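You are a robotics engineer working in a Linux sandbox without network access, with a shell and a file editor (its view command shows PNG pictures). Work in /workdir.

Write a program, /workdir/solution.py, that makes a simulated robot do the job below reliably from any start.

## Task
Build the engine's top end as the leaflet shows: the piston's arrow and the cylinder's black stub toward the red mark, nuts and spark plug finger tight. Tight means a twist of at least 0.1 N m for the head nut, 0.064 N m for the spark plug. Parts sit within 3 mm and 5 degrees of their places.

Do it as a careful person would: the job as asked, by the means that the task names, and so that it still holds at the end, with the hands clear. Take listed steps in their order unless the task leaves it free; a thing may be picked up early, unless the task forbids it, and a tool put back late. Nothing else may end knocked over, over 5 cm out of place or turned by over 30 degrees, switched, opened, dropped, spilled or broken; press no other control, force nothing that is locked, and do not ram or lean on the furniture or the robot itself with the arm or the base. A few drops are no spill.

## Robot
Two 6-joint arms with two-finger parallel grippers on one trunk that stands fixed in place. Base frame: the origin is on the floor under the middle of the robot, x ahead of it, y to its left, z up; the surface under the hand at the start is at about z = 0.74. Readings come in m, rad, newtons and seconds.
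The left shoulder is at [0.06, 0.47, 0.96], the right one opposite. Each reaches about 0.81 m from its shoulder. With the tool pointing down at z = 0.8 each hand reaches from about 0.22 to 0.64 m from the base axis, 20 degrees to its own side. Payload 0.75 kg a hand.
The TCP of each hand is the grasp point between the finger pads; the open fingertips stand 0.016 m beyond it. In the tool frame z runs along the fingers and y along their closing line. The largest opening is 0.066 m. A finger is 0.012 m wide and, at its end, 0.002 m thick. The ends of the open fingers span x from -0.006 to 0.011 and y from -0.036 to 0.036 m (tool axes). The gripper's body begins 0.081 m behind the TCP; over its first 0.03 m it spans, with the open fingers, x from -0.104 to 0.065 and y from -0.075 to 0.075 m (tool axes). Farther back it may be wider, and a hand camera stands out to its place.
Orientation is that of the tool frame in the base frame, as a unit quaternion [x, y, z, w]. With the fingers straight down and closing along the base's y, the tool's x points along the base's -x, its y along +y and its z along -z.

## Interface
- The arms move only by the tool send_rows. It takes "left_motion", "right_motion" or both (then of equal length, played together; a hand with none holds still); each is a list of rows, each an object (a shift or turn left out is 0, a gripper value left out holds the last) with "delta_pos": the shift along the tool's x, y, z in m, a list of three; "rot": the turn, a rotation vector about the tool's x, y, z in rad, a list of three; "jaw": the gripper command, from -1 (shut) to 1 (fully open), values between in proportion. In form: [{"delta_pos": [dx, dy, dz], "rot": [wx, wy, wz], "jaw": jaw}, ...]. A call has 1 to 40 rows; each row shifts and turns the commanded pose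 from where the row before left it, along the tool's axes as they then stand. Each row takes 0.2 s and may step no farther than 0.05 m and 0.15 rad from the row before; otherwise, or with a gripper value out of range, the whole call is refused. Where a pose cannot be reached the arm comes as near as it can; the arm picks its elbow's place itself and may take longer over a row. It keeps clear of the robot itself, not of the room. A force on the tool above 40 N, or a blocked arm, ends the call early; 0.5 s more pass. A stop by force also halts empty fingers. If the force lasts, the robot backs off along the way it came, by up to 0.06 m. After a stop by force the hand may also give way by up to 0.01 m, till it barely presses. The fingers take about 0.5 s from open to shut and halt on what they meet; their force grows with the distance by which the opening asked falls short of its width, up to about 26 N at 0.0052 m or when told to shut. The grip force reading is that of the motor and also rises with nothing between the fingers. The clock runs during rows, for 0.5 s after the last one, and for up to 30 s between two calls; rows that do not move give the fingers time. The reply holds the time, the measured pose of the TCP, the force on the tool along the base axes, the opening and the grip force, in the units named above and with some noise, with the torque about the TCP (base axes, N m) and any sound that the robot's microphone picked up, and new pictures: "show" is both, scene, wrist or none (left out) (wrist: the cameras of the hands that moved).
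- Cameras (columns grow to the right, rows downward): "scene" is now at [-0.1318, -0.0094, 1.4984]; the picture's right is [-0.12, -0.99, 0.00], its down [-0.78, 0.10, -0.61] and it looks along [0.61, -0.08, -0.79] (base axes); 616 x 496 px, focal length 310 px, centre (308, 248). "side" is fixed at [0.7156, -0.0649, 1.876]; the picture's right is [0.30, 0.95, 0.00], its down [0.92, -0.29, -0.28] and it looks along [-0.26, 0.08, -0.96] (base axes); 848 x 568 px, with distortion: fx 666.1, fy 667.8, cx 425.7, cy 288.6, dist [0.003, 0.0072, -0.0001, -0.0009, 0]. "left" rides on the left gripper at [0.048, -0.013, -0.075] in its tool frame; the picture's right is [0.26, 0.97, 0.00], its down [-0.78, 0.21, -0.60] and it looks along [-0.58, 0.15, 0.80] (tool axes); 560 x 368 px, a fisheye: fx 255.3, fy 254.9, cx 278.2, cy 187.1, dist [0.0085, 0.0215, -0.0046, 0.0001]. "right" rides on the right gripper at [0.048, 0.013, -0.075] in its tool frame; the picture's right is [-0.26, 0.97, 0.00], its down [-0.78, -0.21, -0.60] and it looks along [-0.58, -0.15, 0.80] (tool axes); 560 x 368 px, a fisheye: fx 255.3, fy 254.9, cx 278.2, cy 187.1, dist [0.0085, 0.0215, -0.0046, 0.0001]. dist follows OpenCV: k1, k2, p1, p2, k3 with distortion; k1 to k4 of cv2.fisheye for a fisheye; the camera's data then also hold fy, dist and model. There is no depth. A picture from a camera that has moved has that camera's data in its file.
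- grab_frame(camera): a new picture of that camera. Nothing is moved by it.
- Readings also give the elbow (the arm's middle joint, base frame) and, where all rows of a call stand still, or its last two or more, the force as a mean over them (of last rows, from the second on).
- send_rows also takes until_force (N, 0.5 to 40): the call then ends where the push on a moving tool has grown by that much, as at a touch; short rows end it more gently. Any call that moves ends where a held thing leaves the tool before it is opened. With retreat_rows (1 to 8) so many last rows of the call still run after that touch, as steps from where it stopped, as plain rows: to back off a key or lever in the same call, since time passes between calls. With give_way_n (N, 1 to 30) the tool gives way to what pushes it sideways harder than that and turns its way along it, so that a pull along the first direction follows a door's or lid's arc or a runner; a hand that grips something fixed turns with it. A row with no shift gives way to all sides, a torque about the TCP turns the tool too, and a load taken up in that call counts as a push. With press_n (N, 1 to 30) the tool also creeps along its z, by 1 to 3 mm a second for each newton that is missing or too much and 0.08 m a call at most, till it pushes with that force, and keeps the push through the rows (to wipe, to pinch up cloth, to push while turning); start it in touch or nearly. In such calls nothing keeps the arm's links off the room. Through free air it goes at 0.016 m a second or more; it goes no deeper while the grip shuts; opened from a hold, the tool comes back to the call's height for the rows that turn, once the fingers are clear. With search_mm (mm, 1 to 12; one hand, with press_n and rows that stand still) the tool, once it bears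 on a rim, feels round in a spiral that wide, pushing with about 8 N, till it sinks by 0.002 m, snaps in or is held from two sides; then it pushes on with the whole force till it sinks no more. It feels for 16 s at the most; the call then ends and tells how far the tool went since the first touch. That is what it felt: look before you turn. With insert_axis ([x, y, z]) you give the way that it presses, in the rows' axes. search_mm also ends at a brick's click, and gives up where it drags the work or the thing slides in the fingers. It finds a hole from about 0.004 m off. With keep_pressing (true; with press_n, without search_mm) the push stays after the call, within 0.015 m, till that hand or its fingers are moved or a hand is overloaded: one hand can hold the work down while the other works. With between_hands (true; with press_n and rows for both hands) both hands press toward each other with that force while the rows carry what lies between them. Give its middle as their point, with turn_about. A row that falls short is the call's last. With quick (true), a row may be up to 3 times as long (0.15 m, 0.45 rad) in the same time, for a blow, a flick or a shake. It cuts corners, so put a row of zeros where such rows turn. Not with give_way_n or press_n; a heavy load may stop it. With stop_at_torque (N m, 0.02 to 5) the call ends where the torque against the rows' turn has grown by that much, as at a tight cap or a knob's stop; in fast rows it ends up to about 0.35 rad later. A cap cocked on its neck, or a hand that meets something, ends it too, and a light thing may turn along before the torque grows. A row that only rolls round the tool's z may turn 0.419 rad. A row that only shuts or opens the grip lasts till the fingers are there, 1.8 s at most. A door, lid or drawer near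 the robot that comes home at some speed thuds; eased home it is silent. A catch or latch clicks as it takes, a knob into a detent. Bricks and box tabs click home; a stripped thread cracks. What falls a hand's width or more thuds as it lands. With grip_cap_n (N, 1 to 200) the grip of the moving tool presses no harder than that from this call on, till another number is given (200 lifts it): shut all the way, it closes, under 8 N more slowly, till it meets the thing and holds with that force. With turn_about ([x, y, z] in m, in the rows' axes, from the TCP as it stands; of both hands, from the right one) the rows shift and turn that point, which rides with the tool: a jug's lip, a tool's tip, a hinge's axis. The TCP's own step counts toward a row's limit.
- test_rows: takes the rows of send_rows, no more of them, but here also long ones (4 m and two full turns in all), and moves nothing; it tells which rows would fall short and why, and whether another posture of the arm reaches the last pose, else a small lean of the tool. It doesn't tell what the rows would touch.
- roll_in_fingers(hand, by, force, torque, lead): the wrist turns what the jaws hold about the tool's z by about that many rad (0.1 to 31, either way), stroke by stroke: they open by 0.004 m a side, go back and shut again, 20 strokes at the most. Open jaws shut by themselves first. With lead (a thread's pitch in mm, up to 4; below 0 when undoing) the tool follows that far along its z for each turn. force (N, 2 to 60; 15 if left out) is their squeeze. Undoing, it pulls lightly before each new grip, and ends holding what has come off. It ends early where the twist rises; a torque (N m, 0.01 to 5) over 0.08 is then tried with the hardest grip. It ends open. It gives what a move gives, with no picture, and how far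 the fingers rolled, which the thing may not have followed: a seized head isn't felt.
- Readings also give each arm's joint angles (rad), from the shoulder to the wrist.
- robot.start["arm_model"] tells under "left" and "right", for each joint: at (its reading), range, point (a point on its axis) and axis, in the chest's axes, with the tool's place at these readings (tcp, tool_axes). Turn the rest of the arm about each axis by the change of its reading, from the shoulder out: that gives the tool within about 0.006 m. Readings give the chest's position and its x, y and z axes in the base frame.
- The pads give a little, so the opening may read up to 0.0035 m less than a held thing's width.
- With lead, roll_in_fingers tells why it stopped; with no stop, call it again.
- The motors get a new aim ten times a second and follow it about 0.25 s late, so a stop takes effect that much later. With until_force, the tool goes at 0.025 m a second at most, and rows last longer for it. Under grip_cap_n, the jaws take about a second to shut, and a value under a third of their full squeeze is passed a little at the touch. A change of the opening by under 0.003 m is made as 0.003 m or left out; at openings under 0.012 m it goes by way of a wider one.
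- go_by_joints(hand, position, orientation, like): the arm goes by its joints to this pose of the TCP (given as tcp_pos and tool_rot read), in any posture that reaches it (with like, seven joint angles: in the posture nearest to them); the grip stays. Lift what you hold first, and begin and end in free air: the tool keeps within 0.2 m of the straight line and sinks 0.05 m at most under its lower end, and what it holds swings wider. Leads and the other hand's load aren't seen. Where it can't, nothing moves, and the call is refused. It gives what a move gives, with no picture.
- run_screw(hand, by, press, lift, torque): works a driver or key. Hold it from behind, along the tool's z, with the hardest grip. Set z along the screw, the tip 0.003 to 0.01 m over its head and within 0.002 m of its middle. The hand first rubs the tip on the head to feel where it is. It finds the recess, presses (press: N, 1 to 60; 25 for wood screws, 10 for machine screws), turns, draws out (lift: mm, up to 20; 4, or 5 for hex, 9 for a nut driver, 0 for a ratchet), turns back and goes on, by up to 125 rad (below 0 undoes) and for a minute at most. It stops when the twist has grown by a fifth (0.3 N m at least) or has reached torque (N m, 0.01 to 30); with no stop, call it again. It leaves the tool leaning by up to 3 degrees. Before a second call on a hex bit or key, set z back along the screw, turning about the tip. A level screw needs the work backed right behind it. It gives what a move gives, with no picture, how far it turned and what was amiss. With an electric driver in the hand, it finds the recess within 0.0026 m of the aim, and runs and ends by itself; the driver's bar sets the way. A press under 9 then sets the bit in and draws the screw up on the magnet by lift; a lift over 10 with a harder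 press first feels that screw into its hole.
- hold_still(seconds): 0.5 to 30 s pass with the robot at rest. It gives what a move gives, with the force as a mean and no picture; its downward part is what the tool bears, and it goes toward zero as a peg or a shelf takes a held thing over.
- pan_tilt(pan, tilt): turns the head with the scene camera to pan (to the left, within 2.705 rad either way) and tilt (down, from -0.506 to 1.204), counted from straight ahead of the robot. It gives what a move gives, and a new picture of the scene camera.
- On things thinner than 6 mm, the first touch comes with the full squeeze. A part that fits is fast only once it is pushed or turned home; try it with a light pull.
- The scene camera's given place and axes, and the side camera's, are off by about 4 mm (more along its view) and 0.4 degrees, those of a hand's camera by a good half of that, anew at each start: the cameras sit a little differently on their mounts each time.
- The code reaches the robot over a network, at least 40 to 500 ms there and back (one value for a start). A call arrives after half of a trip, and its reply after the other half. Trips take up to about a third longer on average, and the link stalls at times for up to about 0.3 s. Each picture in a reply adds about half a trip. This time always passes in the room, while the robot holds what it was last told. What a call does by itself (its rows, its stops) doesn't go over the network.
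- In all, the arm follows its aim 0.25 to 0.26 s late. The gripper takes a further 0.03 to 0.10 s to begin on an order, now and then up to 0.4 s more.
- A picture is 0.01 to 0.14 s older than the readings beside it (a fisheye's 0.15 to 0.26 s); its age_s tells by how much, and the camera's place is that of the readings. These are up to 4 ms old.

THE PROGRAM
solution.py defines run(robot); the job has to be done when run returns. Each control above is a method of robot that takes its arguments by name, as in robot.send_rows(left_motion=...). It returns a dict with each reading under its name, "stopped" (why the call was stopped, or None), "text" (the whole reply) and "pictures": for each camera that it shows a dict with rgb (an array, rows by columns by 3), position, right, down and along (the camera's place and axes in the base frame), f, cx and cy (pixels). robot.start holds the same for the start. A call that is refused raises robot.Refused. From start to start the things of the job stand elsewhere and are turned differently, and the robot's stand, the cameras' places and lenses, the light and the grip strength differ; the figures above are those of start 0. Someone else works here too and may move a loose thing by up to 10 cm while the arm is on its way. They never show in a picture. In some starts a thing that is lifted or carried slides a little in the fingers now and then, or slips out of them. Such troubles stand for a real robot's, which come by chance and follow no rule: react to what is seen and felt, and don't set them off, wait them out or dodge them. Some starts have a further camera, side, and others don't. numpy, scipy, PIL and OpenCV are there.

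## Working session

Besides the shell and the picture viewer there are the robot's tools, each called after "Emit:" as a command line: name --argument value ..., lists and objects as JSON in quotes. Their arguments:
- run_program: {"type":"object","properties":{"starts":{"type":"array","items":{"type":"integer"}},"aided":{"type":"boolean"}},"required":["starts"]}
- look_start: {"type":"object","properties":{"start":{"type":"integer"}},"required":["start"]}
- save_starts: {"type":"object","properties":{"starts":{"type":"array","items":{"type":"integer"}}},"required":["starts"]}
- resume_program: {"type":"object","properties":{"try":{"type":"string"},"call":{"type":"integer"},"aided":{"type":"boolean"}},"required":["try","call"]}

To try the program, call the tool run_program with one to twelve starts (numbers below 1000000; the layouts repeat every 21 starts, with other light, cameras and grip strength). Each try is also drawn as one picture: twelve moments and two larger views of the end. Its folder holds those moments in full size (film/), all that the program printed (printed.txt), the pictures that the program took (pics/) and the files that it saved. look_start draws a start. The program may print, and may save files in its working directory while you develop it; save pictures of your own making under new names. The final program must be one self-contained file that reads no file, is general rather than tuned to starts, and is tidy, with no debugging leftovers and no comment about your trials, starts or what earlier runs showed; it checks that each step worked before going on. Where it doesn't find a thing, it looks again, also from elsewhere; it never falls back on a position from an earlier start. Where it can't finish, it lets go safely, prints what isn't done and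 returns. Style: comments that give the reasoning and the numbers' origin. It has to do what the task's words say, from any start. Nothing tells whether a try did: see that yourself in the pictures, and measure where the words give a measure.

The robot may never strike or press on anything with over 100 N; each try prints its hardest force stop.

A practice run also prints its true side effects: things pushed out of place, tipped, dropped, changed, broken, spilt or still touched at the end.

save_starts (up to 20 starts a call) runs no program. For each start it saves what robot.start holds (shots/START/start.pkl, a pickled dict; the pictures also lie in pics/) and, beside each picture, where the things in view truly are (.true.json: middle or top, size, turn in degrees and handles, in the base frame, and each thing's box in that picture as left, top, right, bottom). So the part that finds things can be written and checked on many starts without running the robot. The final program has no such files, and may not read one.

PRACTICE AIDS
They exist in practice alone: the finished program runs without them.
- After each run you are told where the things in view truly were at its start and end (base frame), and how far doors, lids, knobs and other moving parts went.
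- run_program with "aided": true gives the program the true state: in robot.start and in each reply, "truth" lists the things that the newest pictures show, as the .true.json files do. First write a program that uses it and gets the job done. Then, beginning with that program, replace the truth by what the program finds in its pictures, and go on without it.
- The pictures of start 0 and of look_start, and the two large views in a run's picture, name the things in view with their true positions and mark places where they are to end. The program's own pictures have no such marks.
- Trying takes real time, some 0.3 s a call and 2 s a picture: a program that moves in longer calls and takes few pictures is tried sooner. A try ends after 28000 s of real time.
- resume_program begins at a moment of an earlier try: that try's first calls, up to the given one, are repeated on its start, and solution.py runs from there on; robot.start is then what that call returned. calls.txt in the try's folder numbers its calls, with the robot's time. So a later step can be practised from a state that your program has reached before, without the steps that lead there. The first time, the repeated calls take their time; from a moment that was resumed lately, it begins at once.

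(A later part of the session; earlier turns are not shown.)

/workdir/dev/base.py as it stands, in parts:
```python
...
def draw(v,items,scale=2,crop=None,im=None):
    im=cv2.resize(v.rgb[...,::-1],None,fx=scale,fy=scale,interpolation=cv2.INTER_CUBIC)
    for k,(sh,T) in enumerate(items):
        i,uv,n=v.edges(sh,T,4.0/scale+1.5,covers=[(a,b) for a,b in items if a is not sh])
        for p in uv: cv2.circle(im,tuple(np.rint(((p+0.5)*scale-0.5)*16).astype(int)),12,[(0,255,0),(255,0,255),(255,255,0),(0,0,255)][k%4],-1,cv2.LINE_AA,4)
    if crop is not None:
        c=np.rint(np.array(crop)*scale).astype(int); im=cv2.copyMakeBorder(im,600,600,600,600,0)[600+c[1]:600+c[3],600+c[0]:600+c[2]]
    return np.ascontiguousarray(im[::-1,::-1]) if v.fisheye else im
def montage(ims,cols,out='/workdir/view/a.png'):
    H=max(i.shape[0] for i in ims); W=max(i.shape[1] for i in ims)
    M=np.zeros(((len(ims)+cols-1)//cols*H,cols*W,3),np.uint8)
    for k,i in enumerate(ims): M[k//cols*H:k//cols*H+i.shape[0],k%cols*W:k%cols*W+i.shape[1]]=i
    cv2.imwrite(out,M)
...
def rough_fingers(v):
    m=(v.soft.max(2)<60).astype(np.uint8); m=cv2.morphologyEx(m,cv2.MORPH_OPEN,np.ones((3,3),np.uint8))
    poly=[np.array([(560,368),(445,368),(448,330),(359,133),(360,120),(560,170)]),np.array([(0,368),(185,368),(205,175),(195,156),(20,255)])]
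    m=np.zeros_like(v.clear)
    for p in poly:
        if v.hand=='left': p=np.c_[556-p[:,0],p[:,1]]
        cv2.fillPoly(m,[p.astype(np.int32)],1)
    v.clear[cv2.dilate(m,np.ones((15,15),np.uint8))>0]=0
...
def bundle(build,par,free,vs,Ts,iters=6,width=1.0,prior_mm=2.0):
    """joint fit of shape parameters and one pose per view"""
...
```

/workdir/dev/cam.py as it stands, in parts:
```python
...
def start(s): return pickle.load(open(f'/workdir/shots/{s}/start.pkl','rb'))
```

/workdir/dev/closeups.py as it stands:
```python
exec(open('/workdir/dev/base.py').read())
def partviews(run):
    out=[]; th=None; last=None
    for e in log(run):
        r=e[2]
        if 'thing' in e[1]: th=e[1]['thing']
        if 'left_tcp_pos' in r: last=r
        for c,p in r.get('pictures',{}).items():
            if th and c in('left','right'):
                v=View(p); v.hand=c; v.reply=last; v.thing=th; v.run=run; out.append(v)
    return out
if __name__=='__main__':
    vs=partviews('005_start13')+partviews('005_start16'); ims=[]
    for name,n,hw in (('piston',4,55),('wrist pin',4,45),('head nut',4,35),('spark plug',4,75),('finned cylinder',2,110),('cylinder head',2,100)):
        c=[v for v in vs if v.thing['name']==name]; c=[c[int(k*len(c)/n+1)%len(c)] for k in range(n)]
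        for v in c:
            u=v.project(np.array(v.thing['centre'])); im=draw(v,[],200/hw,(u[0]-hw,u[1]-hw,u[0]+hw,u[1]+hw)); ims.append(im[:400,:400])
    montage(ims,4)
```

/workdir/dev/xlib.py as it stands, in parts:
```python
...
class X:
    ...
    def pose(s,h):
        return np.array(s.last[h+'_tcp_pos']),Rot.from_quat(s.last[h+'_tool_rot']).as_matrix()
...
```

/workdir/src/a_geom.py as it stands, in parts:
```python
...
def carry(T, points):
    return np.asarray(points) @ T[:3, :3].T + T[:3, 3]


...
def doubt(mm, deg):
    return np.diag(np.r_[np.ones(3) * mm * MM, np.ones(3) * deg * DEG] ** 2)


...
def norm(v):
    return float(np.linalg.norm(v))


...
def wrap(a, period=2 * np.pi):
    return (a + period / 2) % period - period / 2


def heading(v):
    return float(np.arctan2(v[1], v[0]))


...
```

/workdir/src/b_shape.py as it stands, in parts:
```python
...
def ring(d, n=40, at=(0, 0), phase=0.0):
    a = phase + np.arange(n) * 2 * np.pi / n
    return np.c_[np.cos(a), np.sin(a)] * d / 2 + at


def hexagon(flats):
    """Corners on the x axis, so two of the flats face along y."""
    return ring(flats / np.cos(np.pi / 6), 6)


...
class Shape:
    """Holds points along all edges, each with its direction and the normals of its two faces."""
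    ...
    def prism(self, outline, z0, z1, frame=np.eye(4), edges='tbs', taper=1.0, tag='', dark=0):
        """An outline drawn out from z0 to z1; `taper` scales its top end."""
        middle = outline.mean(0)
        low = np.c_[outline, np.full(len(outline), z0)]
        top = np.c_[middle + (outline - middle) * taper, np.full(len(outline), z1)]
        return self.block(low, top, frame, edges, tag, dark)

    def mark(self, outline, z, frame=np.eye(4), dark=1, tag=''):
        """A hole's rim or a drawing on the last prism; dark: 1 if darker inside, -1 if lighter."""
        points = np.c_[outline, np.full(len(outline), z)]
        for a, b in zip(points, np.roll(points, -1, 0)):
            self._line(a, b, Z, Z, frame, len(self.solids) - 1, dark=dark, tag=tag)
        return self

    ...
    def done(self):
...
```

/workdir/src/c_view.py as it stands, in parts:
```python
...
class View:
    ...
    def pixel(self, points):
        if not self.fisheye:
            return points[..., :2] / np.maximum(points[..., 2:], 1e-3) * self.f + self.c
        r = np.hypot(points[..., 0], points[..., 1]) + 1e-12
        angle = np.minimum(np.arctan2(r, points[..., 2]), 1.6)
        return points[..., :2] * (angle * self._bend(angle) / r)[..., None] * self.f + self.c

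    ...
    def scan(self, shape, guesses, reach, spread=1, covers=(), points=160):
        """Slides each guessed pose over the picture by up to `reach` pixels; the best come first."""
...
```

View /workdir/view/a.png

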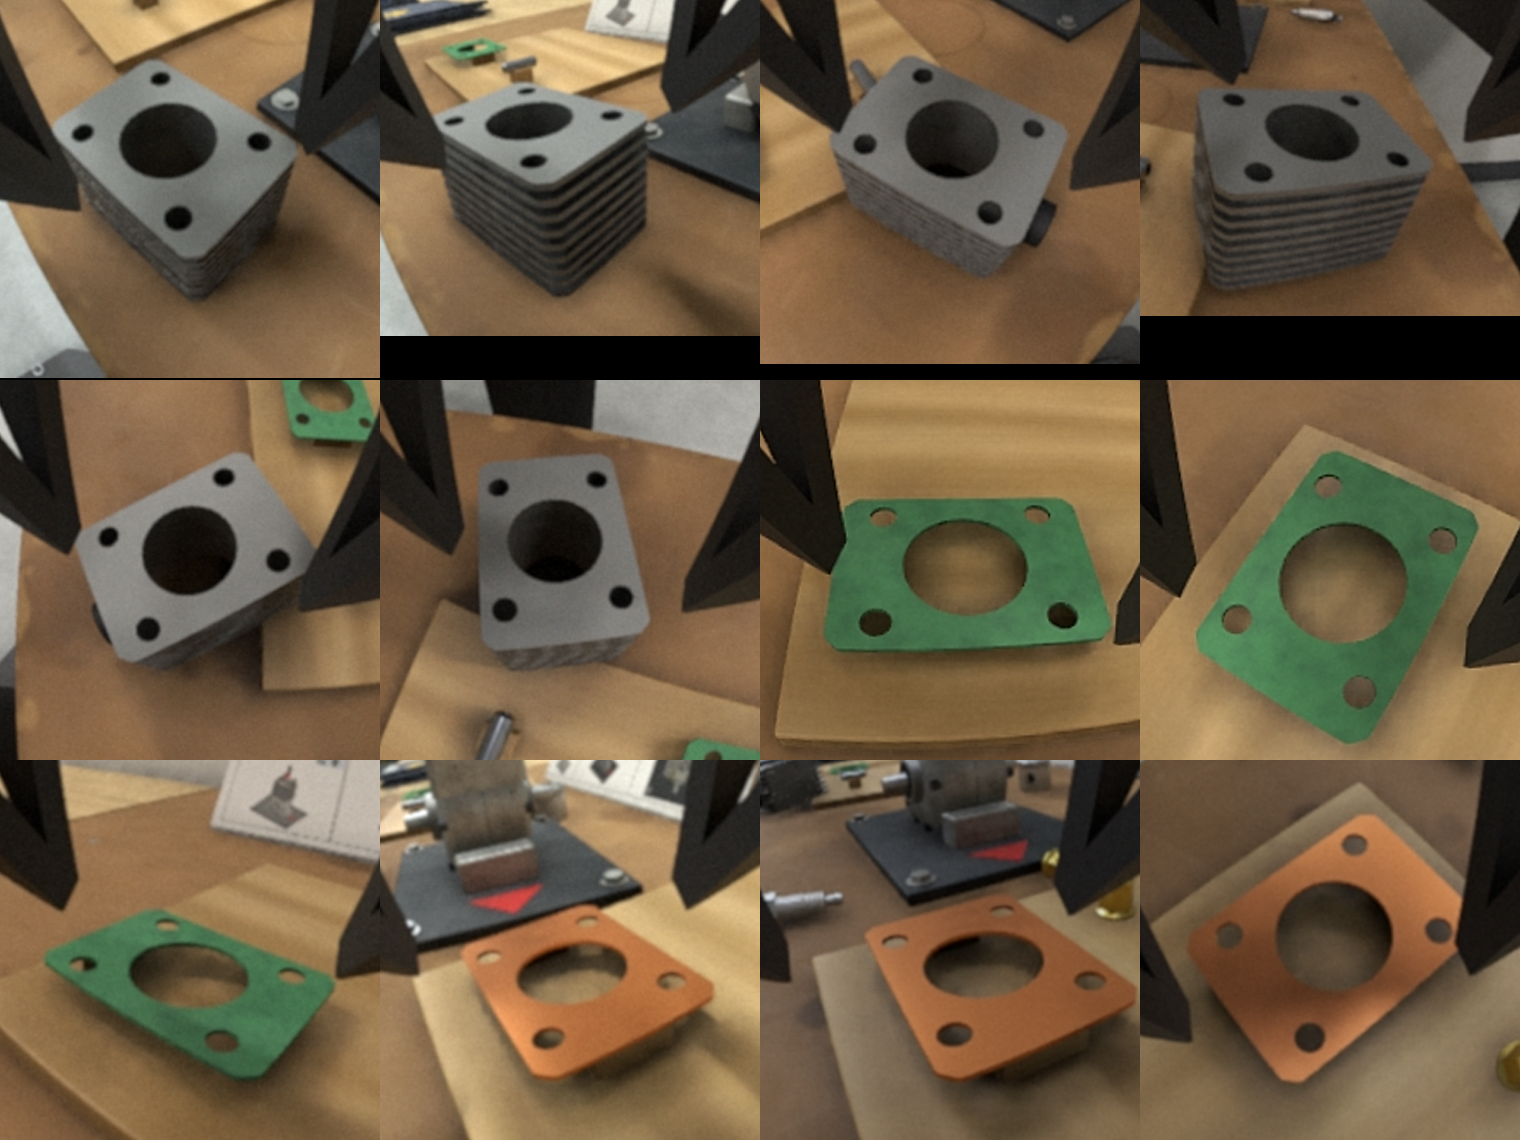

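```bash
cd /workdir; cat > dev/fit_parts.py <<'E'
exec(open('/workdir/dev/closeups.py').read().split("if __name__")[0])
def holes(s,p,z,bore=True):
    if bore: s.mark(ring(p['bore']),z,dark=p.get('dk',1))
    for a in (-1,1):
        for b in (-1,1): s.mark(ring(p['hd'],24,(a*p['sx'],b*p['sy'])),z,dark=p.get('dk',1))
    return s
def gasket(p): return holes(Shape().prism(box(p['lx'],p['ly'],p['r']),0,p['t'],edges='t'),p,p['t']).done()
def cyl(p):
    s=holes(Shape().prism(box(p['lx'],p['ly'],p['r']),0,p['h'],edges='tbs'),p,p['h'])
    return s.prism(ring(p['sd'],24),p['lx']/2,p['sl'],pose((0,0,p['sz']))@ALONG_X,edges='ts').done()
def head(p):
    s=holes(Shape().prism(box(p['lx'],p['ly'],p['r']),0,p['h'],edges='tbs'),p,p['h'],False)
    s.prism(ring(p['bd']),p['h'],p['bh'],edges='tbs').mark(ring(p['ph']),p['bh'])
    for a in (-1,1):
        for b in (-1,0,1): s.prism(box(p['f1']-p['f0'],p['ft'],at=(a*(p['f1']+p['f0'])/2,b*p['fy'])),p['h'],p['fh'],edges='tso')
    return s.done()
def nut(p):
    s=Shape().prism(ring(p['fd'],32),0,p['ft'],edges='tbso').mark(ring(p['hb'],24),0,pose(R=rx(np.pi)))
    s.prism(hexagon(p['af']),p['ft'],p['h']-1,edges='s').prism(hexagon(p['af']),p['h']-1,p['h'],edges='to',taper=p['tp']/13).mark(hexagon(p['hd']),p['h'])
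    return s.done()
def plug(p):
    s=Shape().prism(ring(p['td'],24),p['z0'],p['z1'],edges='bs').prism(ring(p['wd'],24),p['z1'],p['z2'],edges='bs').prism(hexagon(p['af']),p['z2'],p['z3'],edges='tbs')
    s.prism(ring(p['id'],24),p['z3'],p['z4'],edges='ts',taper=p['it']/p['id']).prism(ring(p['nd'],24),p['z4'],p['z5'],edges='tso')
    return s.done()
def pin(p):
    s=Shape().prism(ring(p['d'],32),-p['l']+p['c'],p['l']-p['c'],edges='s')
    for F in (np.eye(4),pose(R=rx(np.pi))): s.prism(ring(p['d'],32),p['l']-p['c'],p['l'],F,edges='tbso',taper=p['e']/p['d']).mark(ring(p['h'],24),p['l'],F)
    return s.done()
def piston(p):
    s=Shape().prism(ring(p['d']),0,p['c'],edges='bs').prism(ring(p['d']),p['c'],p['h'],edges='tbs',taper=p['e']/p['d'])
    s.mark(np.array([[p['a0'],0],[p['a1'],p['aw']],[p['a1'],p['sw']],[p['a2'],p['sw']],[p['a2'],-p['sw']],[p['a1'],-p['sw']],[p['a1'],-p['aw']]]),p['h'])
    return s.done()
M={'green base gasket':(gasket,dict(lx=80,ly=58,r=6,t=1.2,bore=38,hd=9.5,sx=26,sy=20.5,dk=0),'ly r bore hd sx sy',0.6),
'copper head gasket':(gasket,dict(lx=80,ly=58,r=6,t=1.2,bore=37,hd=9.5,sx=26,sy=20.5,dk=0),'ly r bore hd sx sy',0.6),
'finned cylinder':(cyl,dict(lx=80,ly=58,r=6,h=54,bore=37.5,hd=9,sx=26,sy=20.5,sd=18,sl=50,sz=20),'ly r h bore hd sx sy sd sl sz',27),
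'cylinder head':(head,dict(lx=80,ly=58,r=6,h=14,hd=9,sx=26,sy=20.5,bd=24,bh=20,ph=10.5,f0=14,f1=38,ft=2,fy=7,fh=22),'ly r h hd sx sy bd bh ph f0 f1 ft fy fh',11),
'head nut':(nut,dict(fd=17,ft=1.5,hb=8,af=13,h=16,tp=11.5,hd=7.5),'fd ft hb h tp hd',8),
'spark plug':(plug,dict(td=10,z0=0,z1=10,wd=15,z2=14,af=16,z3=26,id=12,it=11,z4=53,nd=5,z5=63),'td z1 wd z2 af z3 id it z4 nd',31.5),
'wrist pin':(pin,dict(d=10,l=16,c=1.5,e=7.5,h=5),'d c e h',0),
'piston':(piston,dict(d=36,c=32,h=34,e=32,a0=12,a1=1,aw=8,sw=3,a2=-11),'c e a0 a1 aw sw a2',17)}
if __name__=='__main__':
  allv=partviews('005_start13')+partviews('005_start16'); ims=[]
  for name in sys.argv[1:]:
    build,par,free,mid=M[name]; sh=build(par); vs=[];Ts=[]
    for v in allv:
        t=v.thing
        if t['name']!=name: continue
        rough_fingers(v); gs=[]; yaw=t['yaw']*DEG
        if t['tilt']>60: Rs=[rz(a)@ry(np.pi/2)@rz(b) for a in (np.arange(0,6.28,0.17) if name!='wrist pin' else [yaw+np.pi/2]) for b in ((0,np.pi/6) if name!='wrist pin' else [0])]
        else: Rs=[rz(yaw+a*DEG) for a in ((-6,-3,0,3,6) if name!='head nut' else range(0,60,15))]
        for R in Rs:
            for dz in (-0.012,0,0.012): gs.append(inv(v.told)@pose(np.array(t['centre'])+Z*dz,R)@pose((0,0,-mid*MM)))
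        f=max((v.fit(sh,T,doubt(10,8),width=3) for _,T in v.scan(sh,gs,48,1)[:5]),key=lambda f:f.score)
        print(round(f.score,2),end=' ')
        if f.score>0.45: vs.append(v); Ts.append(f.T)
    print(name); par=bundle(build,par,free.split(),vs,Ts,10,1.0); sh=build(par)
    hw=np.ptp(sh.corners,axis=0).max()*0.72
    for k in np.linspace(0,len(vs)-1,4).astype(int):
        v=vs[k]; c=carry(Ts[k],[0,0,mid*MM]); u=v.pixel(c); w=hw/norm(c)*255
        ims.append(draw(v,[(sh,Ts[k])],190/w,(u[0]-w,u[1]-w,u[0]+w,u[1]+w))[:380,:380])
  montage(ims,4)
E
python dev/fit_parts.py 'green base gasket' 'copper head gasket' 'finned cylinder' 'cylinder head'
```

```text
0.81 0.84 0.79 0.77 0.8 0.66 0.69 0.55 0.71 0.68 green base gasket
score 0.751 {'ly': (57.91, 0.12), 'r': (6.38, 0.17), 'bore': (37.67, 0.06), 'hd': (8.9, 0.06), 'sx': (25.92, 0.04), 'sy': (20.46, 0.06)}
0.7 0.55 0.59 0.71 0.57 0.69 0.56 copper head gasket
score 0.69 {'ly': (58.07, 0.14), 'r': (6.51, 0.2), 'bore': (36.36, 0.08), 'hd': (8.72, 0.07), 'sx': (25.93, 0.05), 'sy': (20.47, 0.07)}
0.56 0.62 0.7 0.55 0.53 0.49 0.55 0.56 finned cylinder
score 0.752 {'ly': (58.04, 0.08), 'r': (6.81, 0.15), 'h': (53.6, 0.2), 'bore': (35.41, 0.07), 'hd': (8.36, 0.07), 'sx': (25.89, 0.05), 'sy': (20.4, 0.05), 'sd': (21.12, 0.29), 'sl': (50.16, 0.14), 'sz': (20.71, 0.36)}
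0.5 0.59 0.37 0.6 0.64 0.6 0.33 0.47 0.63 0.62 cylinder head
score 0.664 {'ly': (58.03, 0.09), 'r': (6.95, 0.17), 'h': (14.5, 0.13), 'hd': (8.44, 0.07), 'sx': (25.83, 0.05), 'sy': (20.35, 0.05), 'bd': (22.3, 0.07), 'bh': (21.09, 0.16), 'ph': (10.38, 0.11), 'f0': (13.51, 0.1), 'f1': (39.3, 0.11), 'ft': (0.92, 0.1), 'fy': (6.84, 0.03), 'fh': (23.12, 0.17)}
```

View /workdir/view/a.png

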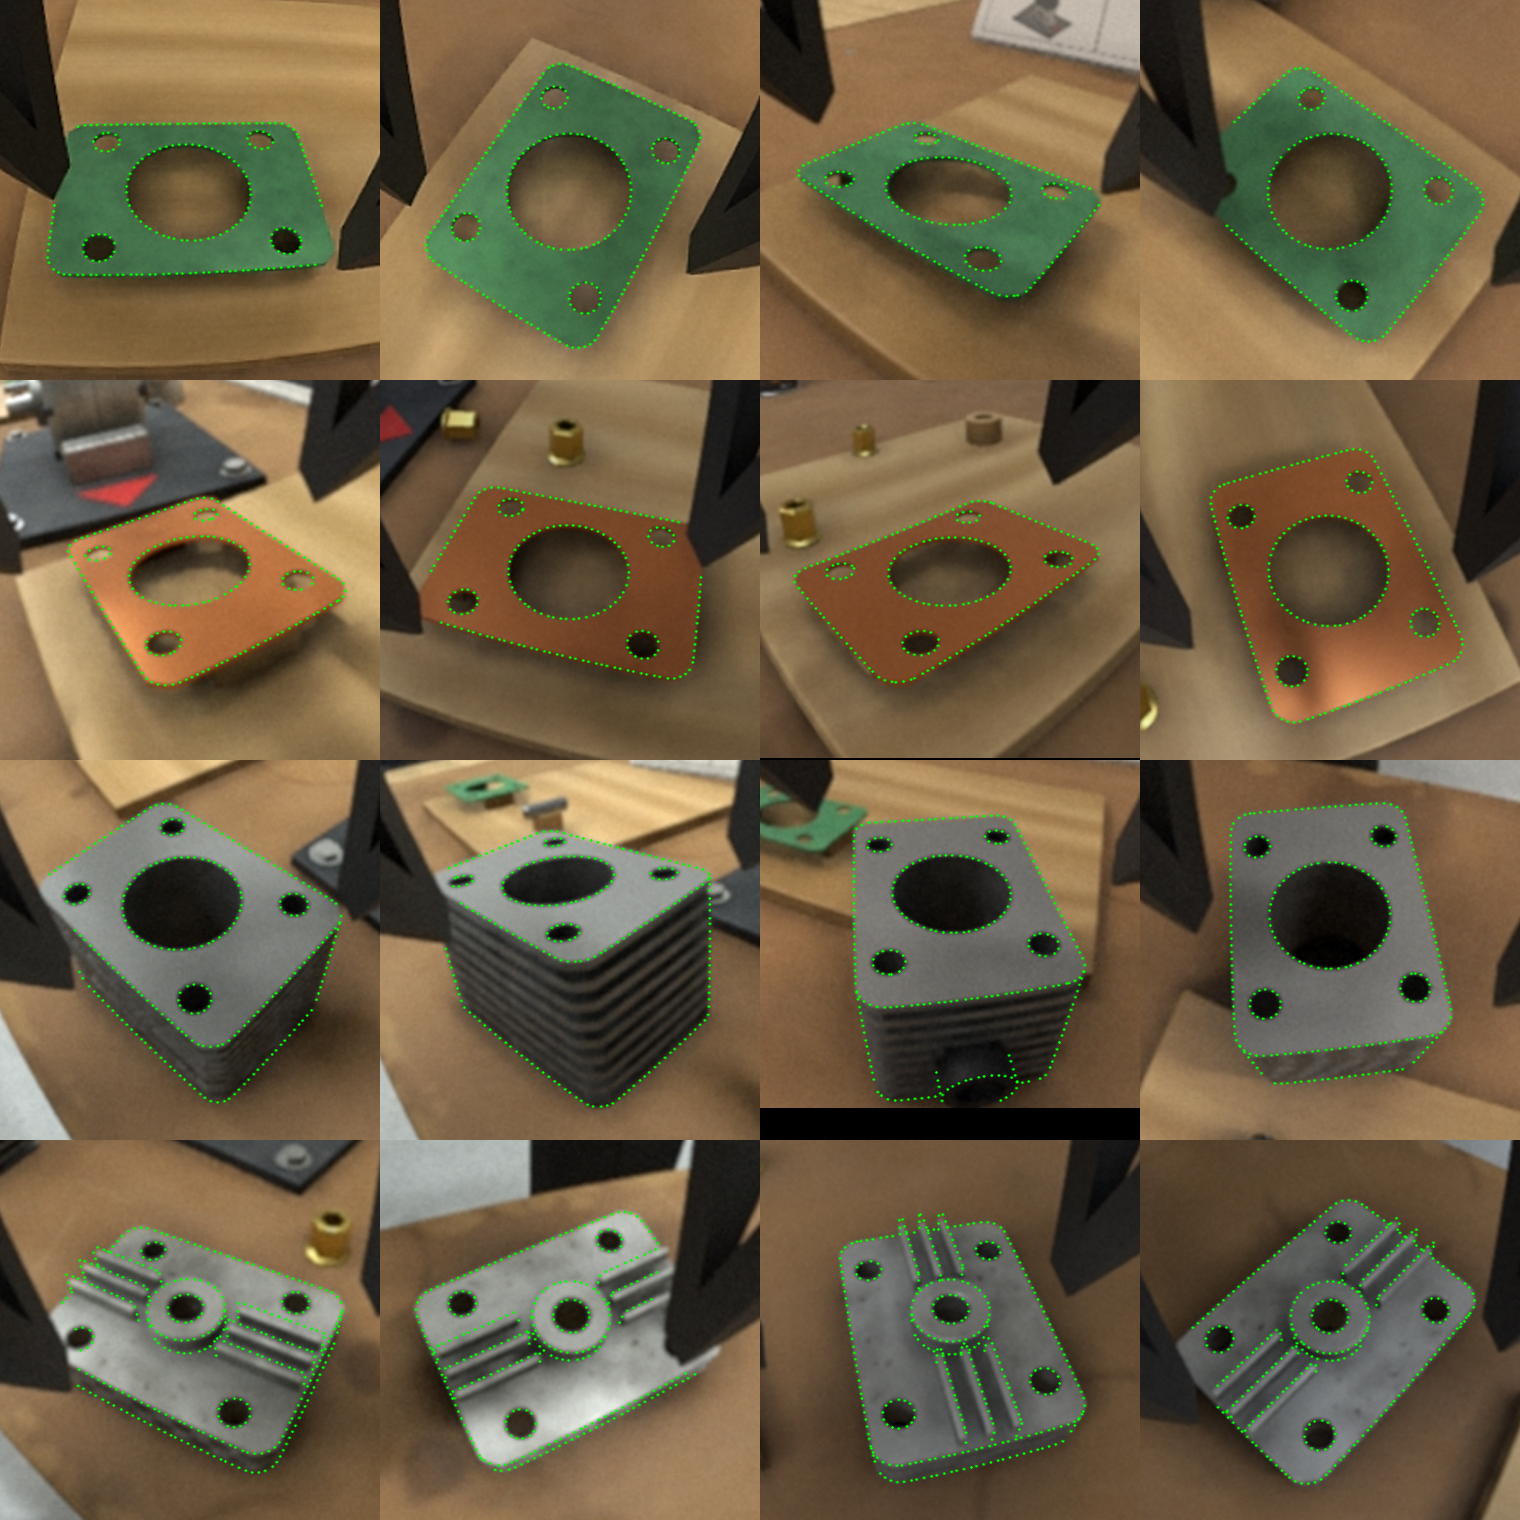

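```bash
cd /workdir; python dev/fit_parts.py 'head nut' 'spark plug' 'wrist pin' piston
```

```text
0.54 0.48 0.39 0.58 0.58 0.51 0.5 0.59 0.5 0.63 0.45 0.49 0.44 0.48 0.8 0.66 0.52 0.56 0.49 0.5 0.43 0.58 0.58 0.46 0.46 0.41 0.54 0.55 0.55 head nut
score 0.566 {'fd': (16.62, 0.17), 'ft': (0.74, 0.36), 'hb': (7.95, 0.53), 'h': (15.74, 0.21), 'tp': (6.4, 1.86), 'hd': (7.38, 0.11)}
0.47 0.52 0.55 0.58 0.48 0.52 0.33 spark plug
score 0.568 {'td': (8.98, 0.26), 'z1': (10.17, 0.21), 'wd': (15.27, 0.32), 'z2': (15.59, 0.25), 'af': (16.09, 0.19), 'z3': (26.78, 0.25), 'id': (13.08, 0.26), 'it': (10.57, 0.26), 'z4': (52.8, 0.29), 'nd': (3.33, 0.23)}
0.56 0.71 0.86 0.7 0.53 0.42 0.29 0.75 0.5 0.37 wrist pin
score 0.659 {'d': (9.8, 0.11), 'c': (1.55, 0.16), 'e': (6.21, 0.6), 'h': (5.37, 0.35)}
0.56 piston
score 0.614 {'c': (31.52, 0.26), 'e': (33.15, 0.44), 'a0': (13.09, 0.67), 'a1': (1.72, 0.45), 'aw': (8.17, 0.61), 'sw': (2.54, 0.25), 'a2': (-11.56, 0.74)}
```

View /workdir/view/a.png

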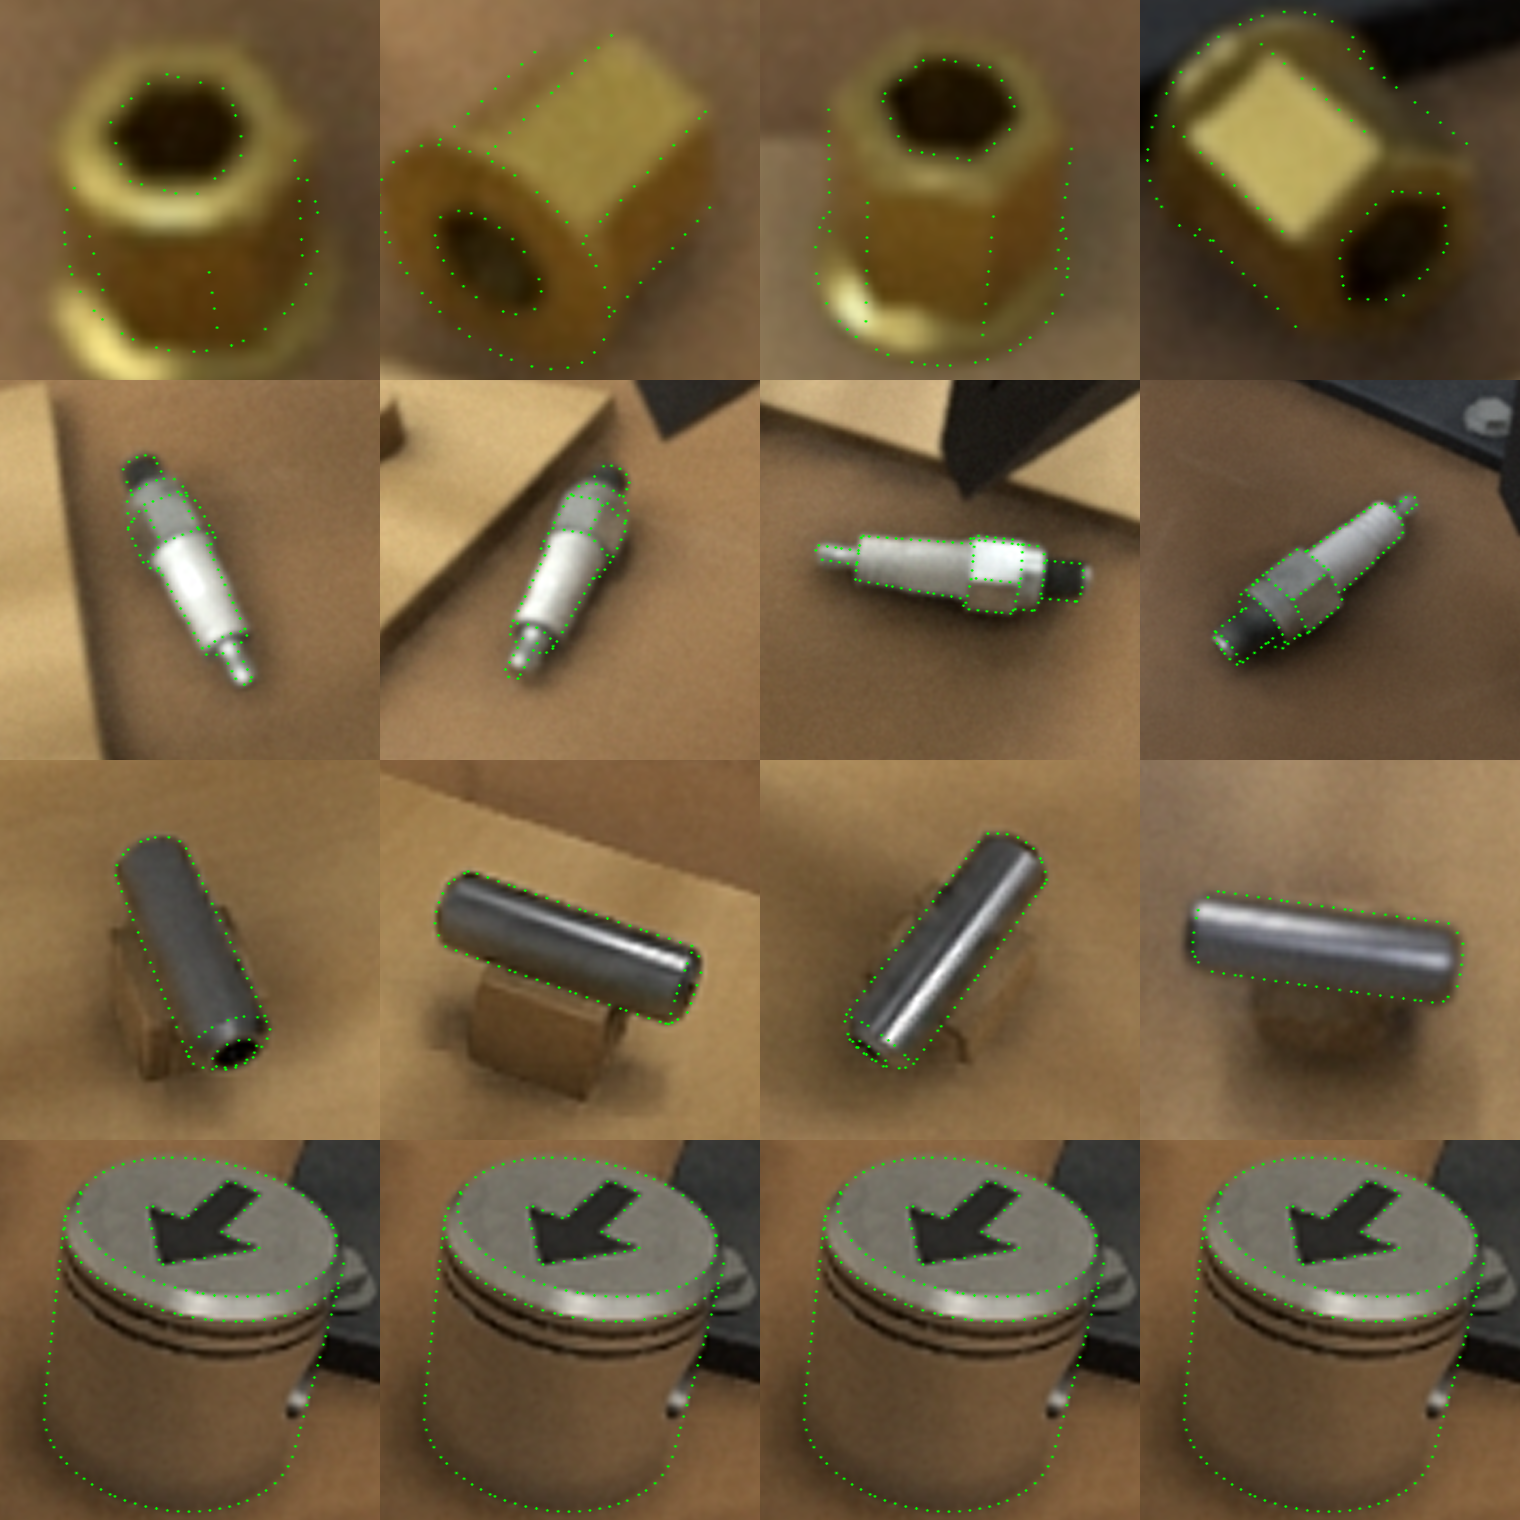

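```bash
cd /workdir; python - <<'E'
exec(open('/workdir/dev/base.py').read())
SH={'L':np.array([0.06,0.47]),'R':np.array([0.06,-0.47])}
for s in range(21):
    th={}
    for f in glob.glob(f'shots/{s}/pics/*.true.json'):
        d=json.load(open(f)); d=d if isinstance(d,list) else d.get('things',d.get('truth'))
        for t in d: th[(t['name'],tuple(t['centre']))]=t
    out=[]
    for (n,c),t in sorted(th.items()):
        k={'finned cylinder':'CYL','piston':'PIS','cylinder head':'HEAD','head nut':'n','spark plug':'PLUG'}.get(n)
        if not k: continue
        c=np.array(c); h=min(SH,key=lambda h:norm(c[:2]-SH[h])); d=c[:2]-SH[h]
        rel=wrap(t['yaw']*DEG-heading(d))/DEG
        if k=='n': out.append(f"n{norm(d):.2f}"+(f"/{t['tilt']}" if t['tilt']>3 else ''))
        else: out.append(f"{k}({c[0]:.2f},{c[1]:.2f}){h}{norm(d):.2f}"+(f"@{rel:.0f}" if k in('CYL','HEAD') else '')+(f"/{t['tilt']}" if 3<t['tilt']<80 else ''))
    print(s,' '.join(out))
ims=[]
for s in (2,5,9,11,14,19):
    d=pickle.load(open(f'shots/{s}/start.pkl','rb')); ims.append(d['pictures']['side']['rgb'][::-1,::-1,::-1].transpose(1,0,2)[100:750,:])
montage([np.ascontiguousarray(i) for i in ims],3)
E
```

```text
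0 HEAD(0.56,-0.21)R0.56@-61 CYL(0.56,0.27)L0.54@-32/7 n0.48 n0.59 n0.41/98 n0.64/90 PIS(0.62,0.09)L0.68 PLUG(0.29,-0.33)R0.27
1 HEAD(0.65,-0.36)R0.60@57 CYL(0.55,0.24)L0.54@-3 n0.30 n0.25 n0.44 n0.28 PIS(0.38,-0.06)R0.52/14 PLUG(0.44,-0.15)R0.50/79
2 HEAD(0.70,-0.28)R0.67@124 CYL(0.47,0.11)L0.55@30 n0.49 n0.54 n0.45 n0.59 PIS(0.43,0.03)L0.58 PLUG(0.47,-0.08)R0.56
3 HEAD(0.52,-0.26)R0.51@118 CYL(0.54,0.14)L0.58@90 n0.31 n0.54 n0.48 n0.65 PIS(0.42,-0.13)R0.50 PLUG(0.48,-0.36)R0.44
4 HEAD(0.56,-0.27)R0.54@-54 CYL(0.35,0.18)L0.41@108 n0.35 n0.53 n0.55 n0.70 PIS(0.37,-0.12)R0.46 PLUG(0.33,-0.22)R0.37
5 HEAD(0.31,-0.24)R0.34@22 CYL(0.58,0.10)L0.64@38/10 n0.44 n0.35 n0.38 n0.41 PIS(0.40,0.38)L0.35 PLUG(0.59,-0.43)R0.54
6 HEAD(0.35,-0.52)R0.29@-176 CYL(0.53,0.38)L0.48@176/8 n0.32 n0.45 n0.54 n0.67 PIS(0.34,-0.07)R0.49 PLUG(0.58,-0.40)R0.53
7 HEAD(0.61,-0.01)R0.72@-119 CYL(0.55,0.30)L0.52@-51 n0.33 n0.53 n0.49 n0.52 PIS(0.44,0.20)L0.46 PLUG(0.60,-0.33)R0.56
8 HEAD(0.40,-0.14)R0.47@48 CYL(0.55,0.03)L0.65@-27/9 n0.26 n0.24 n0.48 PIS(0.47,-0.06)R0.58 PLUG(0.58,-0.41)R0.53
9 HEAD(0.35,-0.43)R0.30@147/11 CYL(0.33,0.05)L0.50@114 n0.46 n0.58 n0.49 n0.54 PIS(0.52,0.26)L0.51 PLUG(0.54,-0.39)R0.49
10 HEAD(0.47,-0.56)R0.42@16 CYL(0.57,0.10)L0.63@10/9 n0.24 n0.26 n0.38 n0.51/90 PIS(0.63,-0.06)R0.70 PLUG(0.49,-0.26)R0.48
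11 HEAD(0.50,-0.49)R0.44@-59 CYL(0.31,0.21)L0.36@121 n0.44 n0.51 n0.44 n0.58 PIS(0.61,0.25)L0.59 PLUG(0.41,-0.47)R0.35
12 HEAD(0.56,-0.43)R0.50@-129 CYL(0.48,0.27)L0.47@-81/10 n0.34 n0.40/90 n0.46/90 n0.55 PIS(0.28,0.04)L0.49/25 PLUG(0.50,-0.28)R0.48
13 HEAD(0.31,-0.15)R0.40@50 CYL(0.32,0.03)L0.51@158 n0.23 n0.37 n0.44 n0.41/90 PIS(0.54,0.07)L0.62 PLUG(0.59,-0.40)R0.54
14 HEAD(0.52,-0.32)R0.49@-146 CYL(0.32,-0.02)R0.52@-166 n0.42 n0.38 n0.31 n0.36/90 PIS(0.47,0.09)L0.56 PLUG(0.35,-0.12)R0.45
15 HEAD(0.40,-0.36)R0.35@-109 CYL(0.32,0.12)L0.43@-179 n0.40 n0.41 n0.55 n0.59 PIS(0.40,-0.12)R0.48 PLUG(0.34,-0.52)R0.29
16 HEAD(0.35,-0.57)R0.31@6 CYL(0.34,0.11)L0.46@-100/8 n0.43 n0.47/90 n0.43 n0.48 PIS(0.60,-0.04)R0.69 PLUG(0.33,-0.22)R0.37
17 HEAD(0.76,-0.25)R0.73@-134/9 CYL(0.69,0.21)L0.68@113 n0.46 n0.36 n0.47 n0.57 PIS(0.43,-0.09)R0.53 PLUG(0.69,-0.26)R0.66
18 HEAD(0.58,-0.09)R0.65@-118 CYL(0.50,0.25)L0.49@-128 n0.28 n0.52 n0.56 n0.59 PIS(0.32,0.04)L0.50 PLUG(0.59,-0.23)R0.58
19 HEAD(0.67,-0.21)R0.66@-28/16 CYL(0.30,0.19)L0.37@143 n0.41 n0.57 n0.58 n0.62 PIS(0.45,0.08)L0.55 PLUG(0.29,-0.29)R0.29
20 HEAD(0.35,-0.47)R0.29@157 CYL(0.66,0.30)L0.63@-89/11 n0.39 n0.42 n0.53 n0.64 PIS(0.62,-0.17)R0.64 PLUG(0.52,-0.45)R0.46
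```

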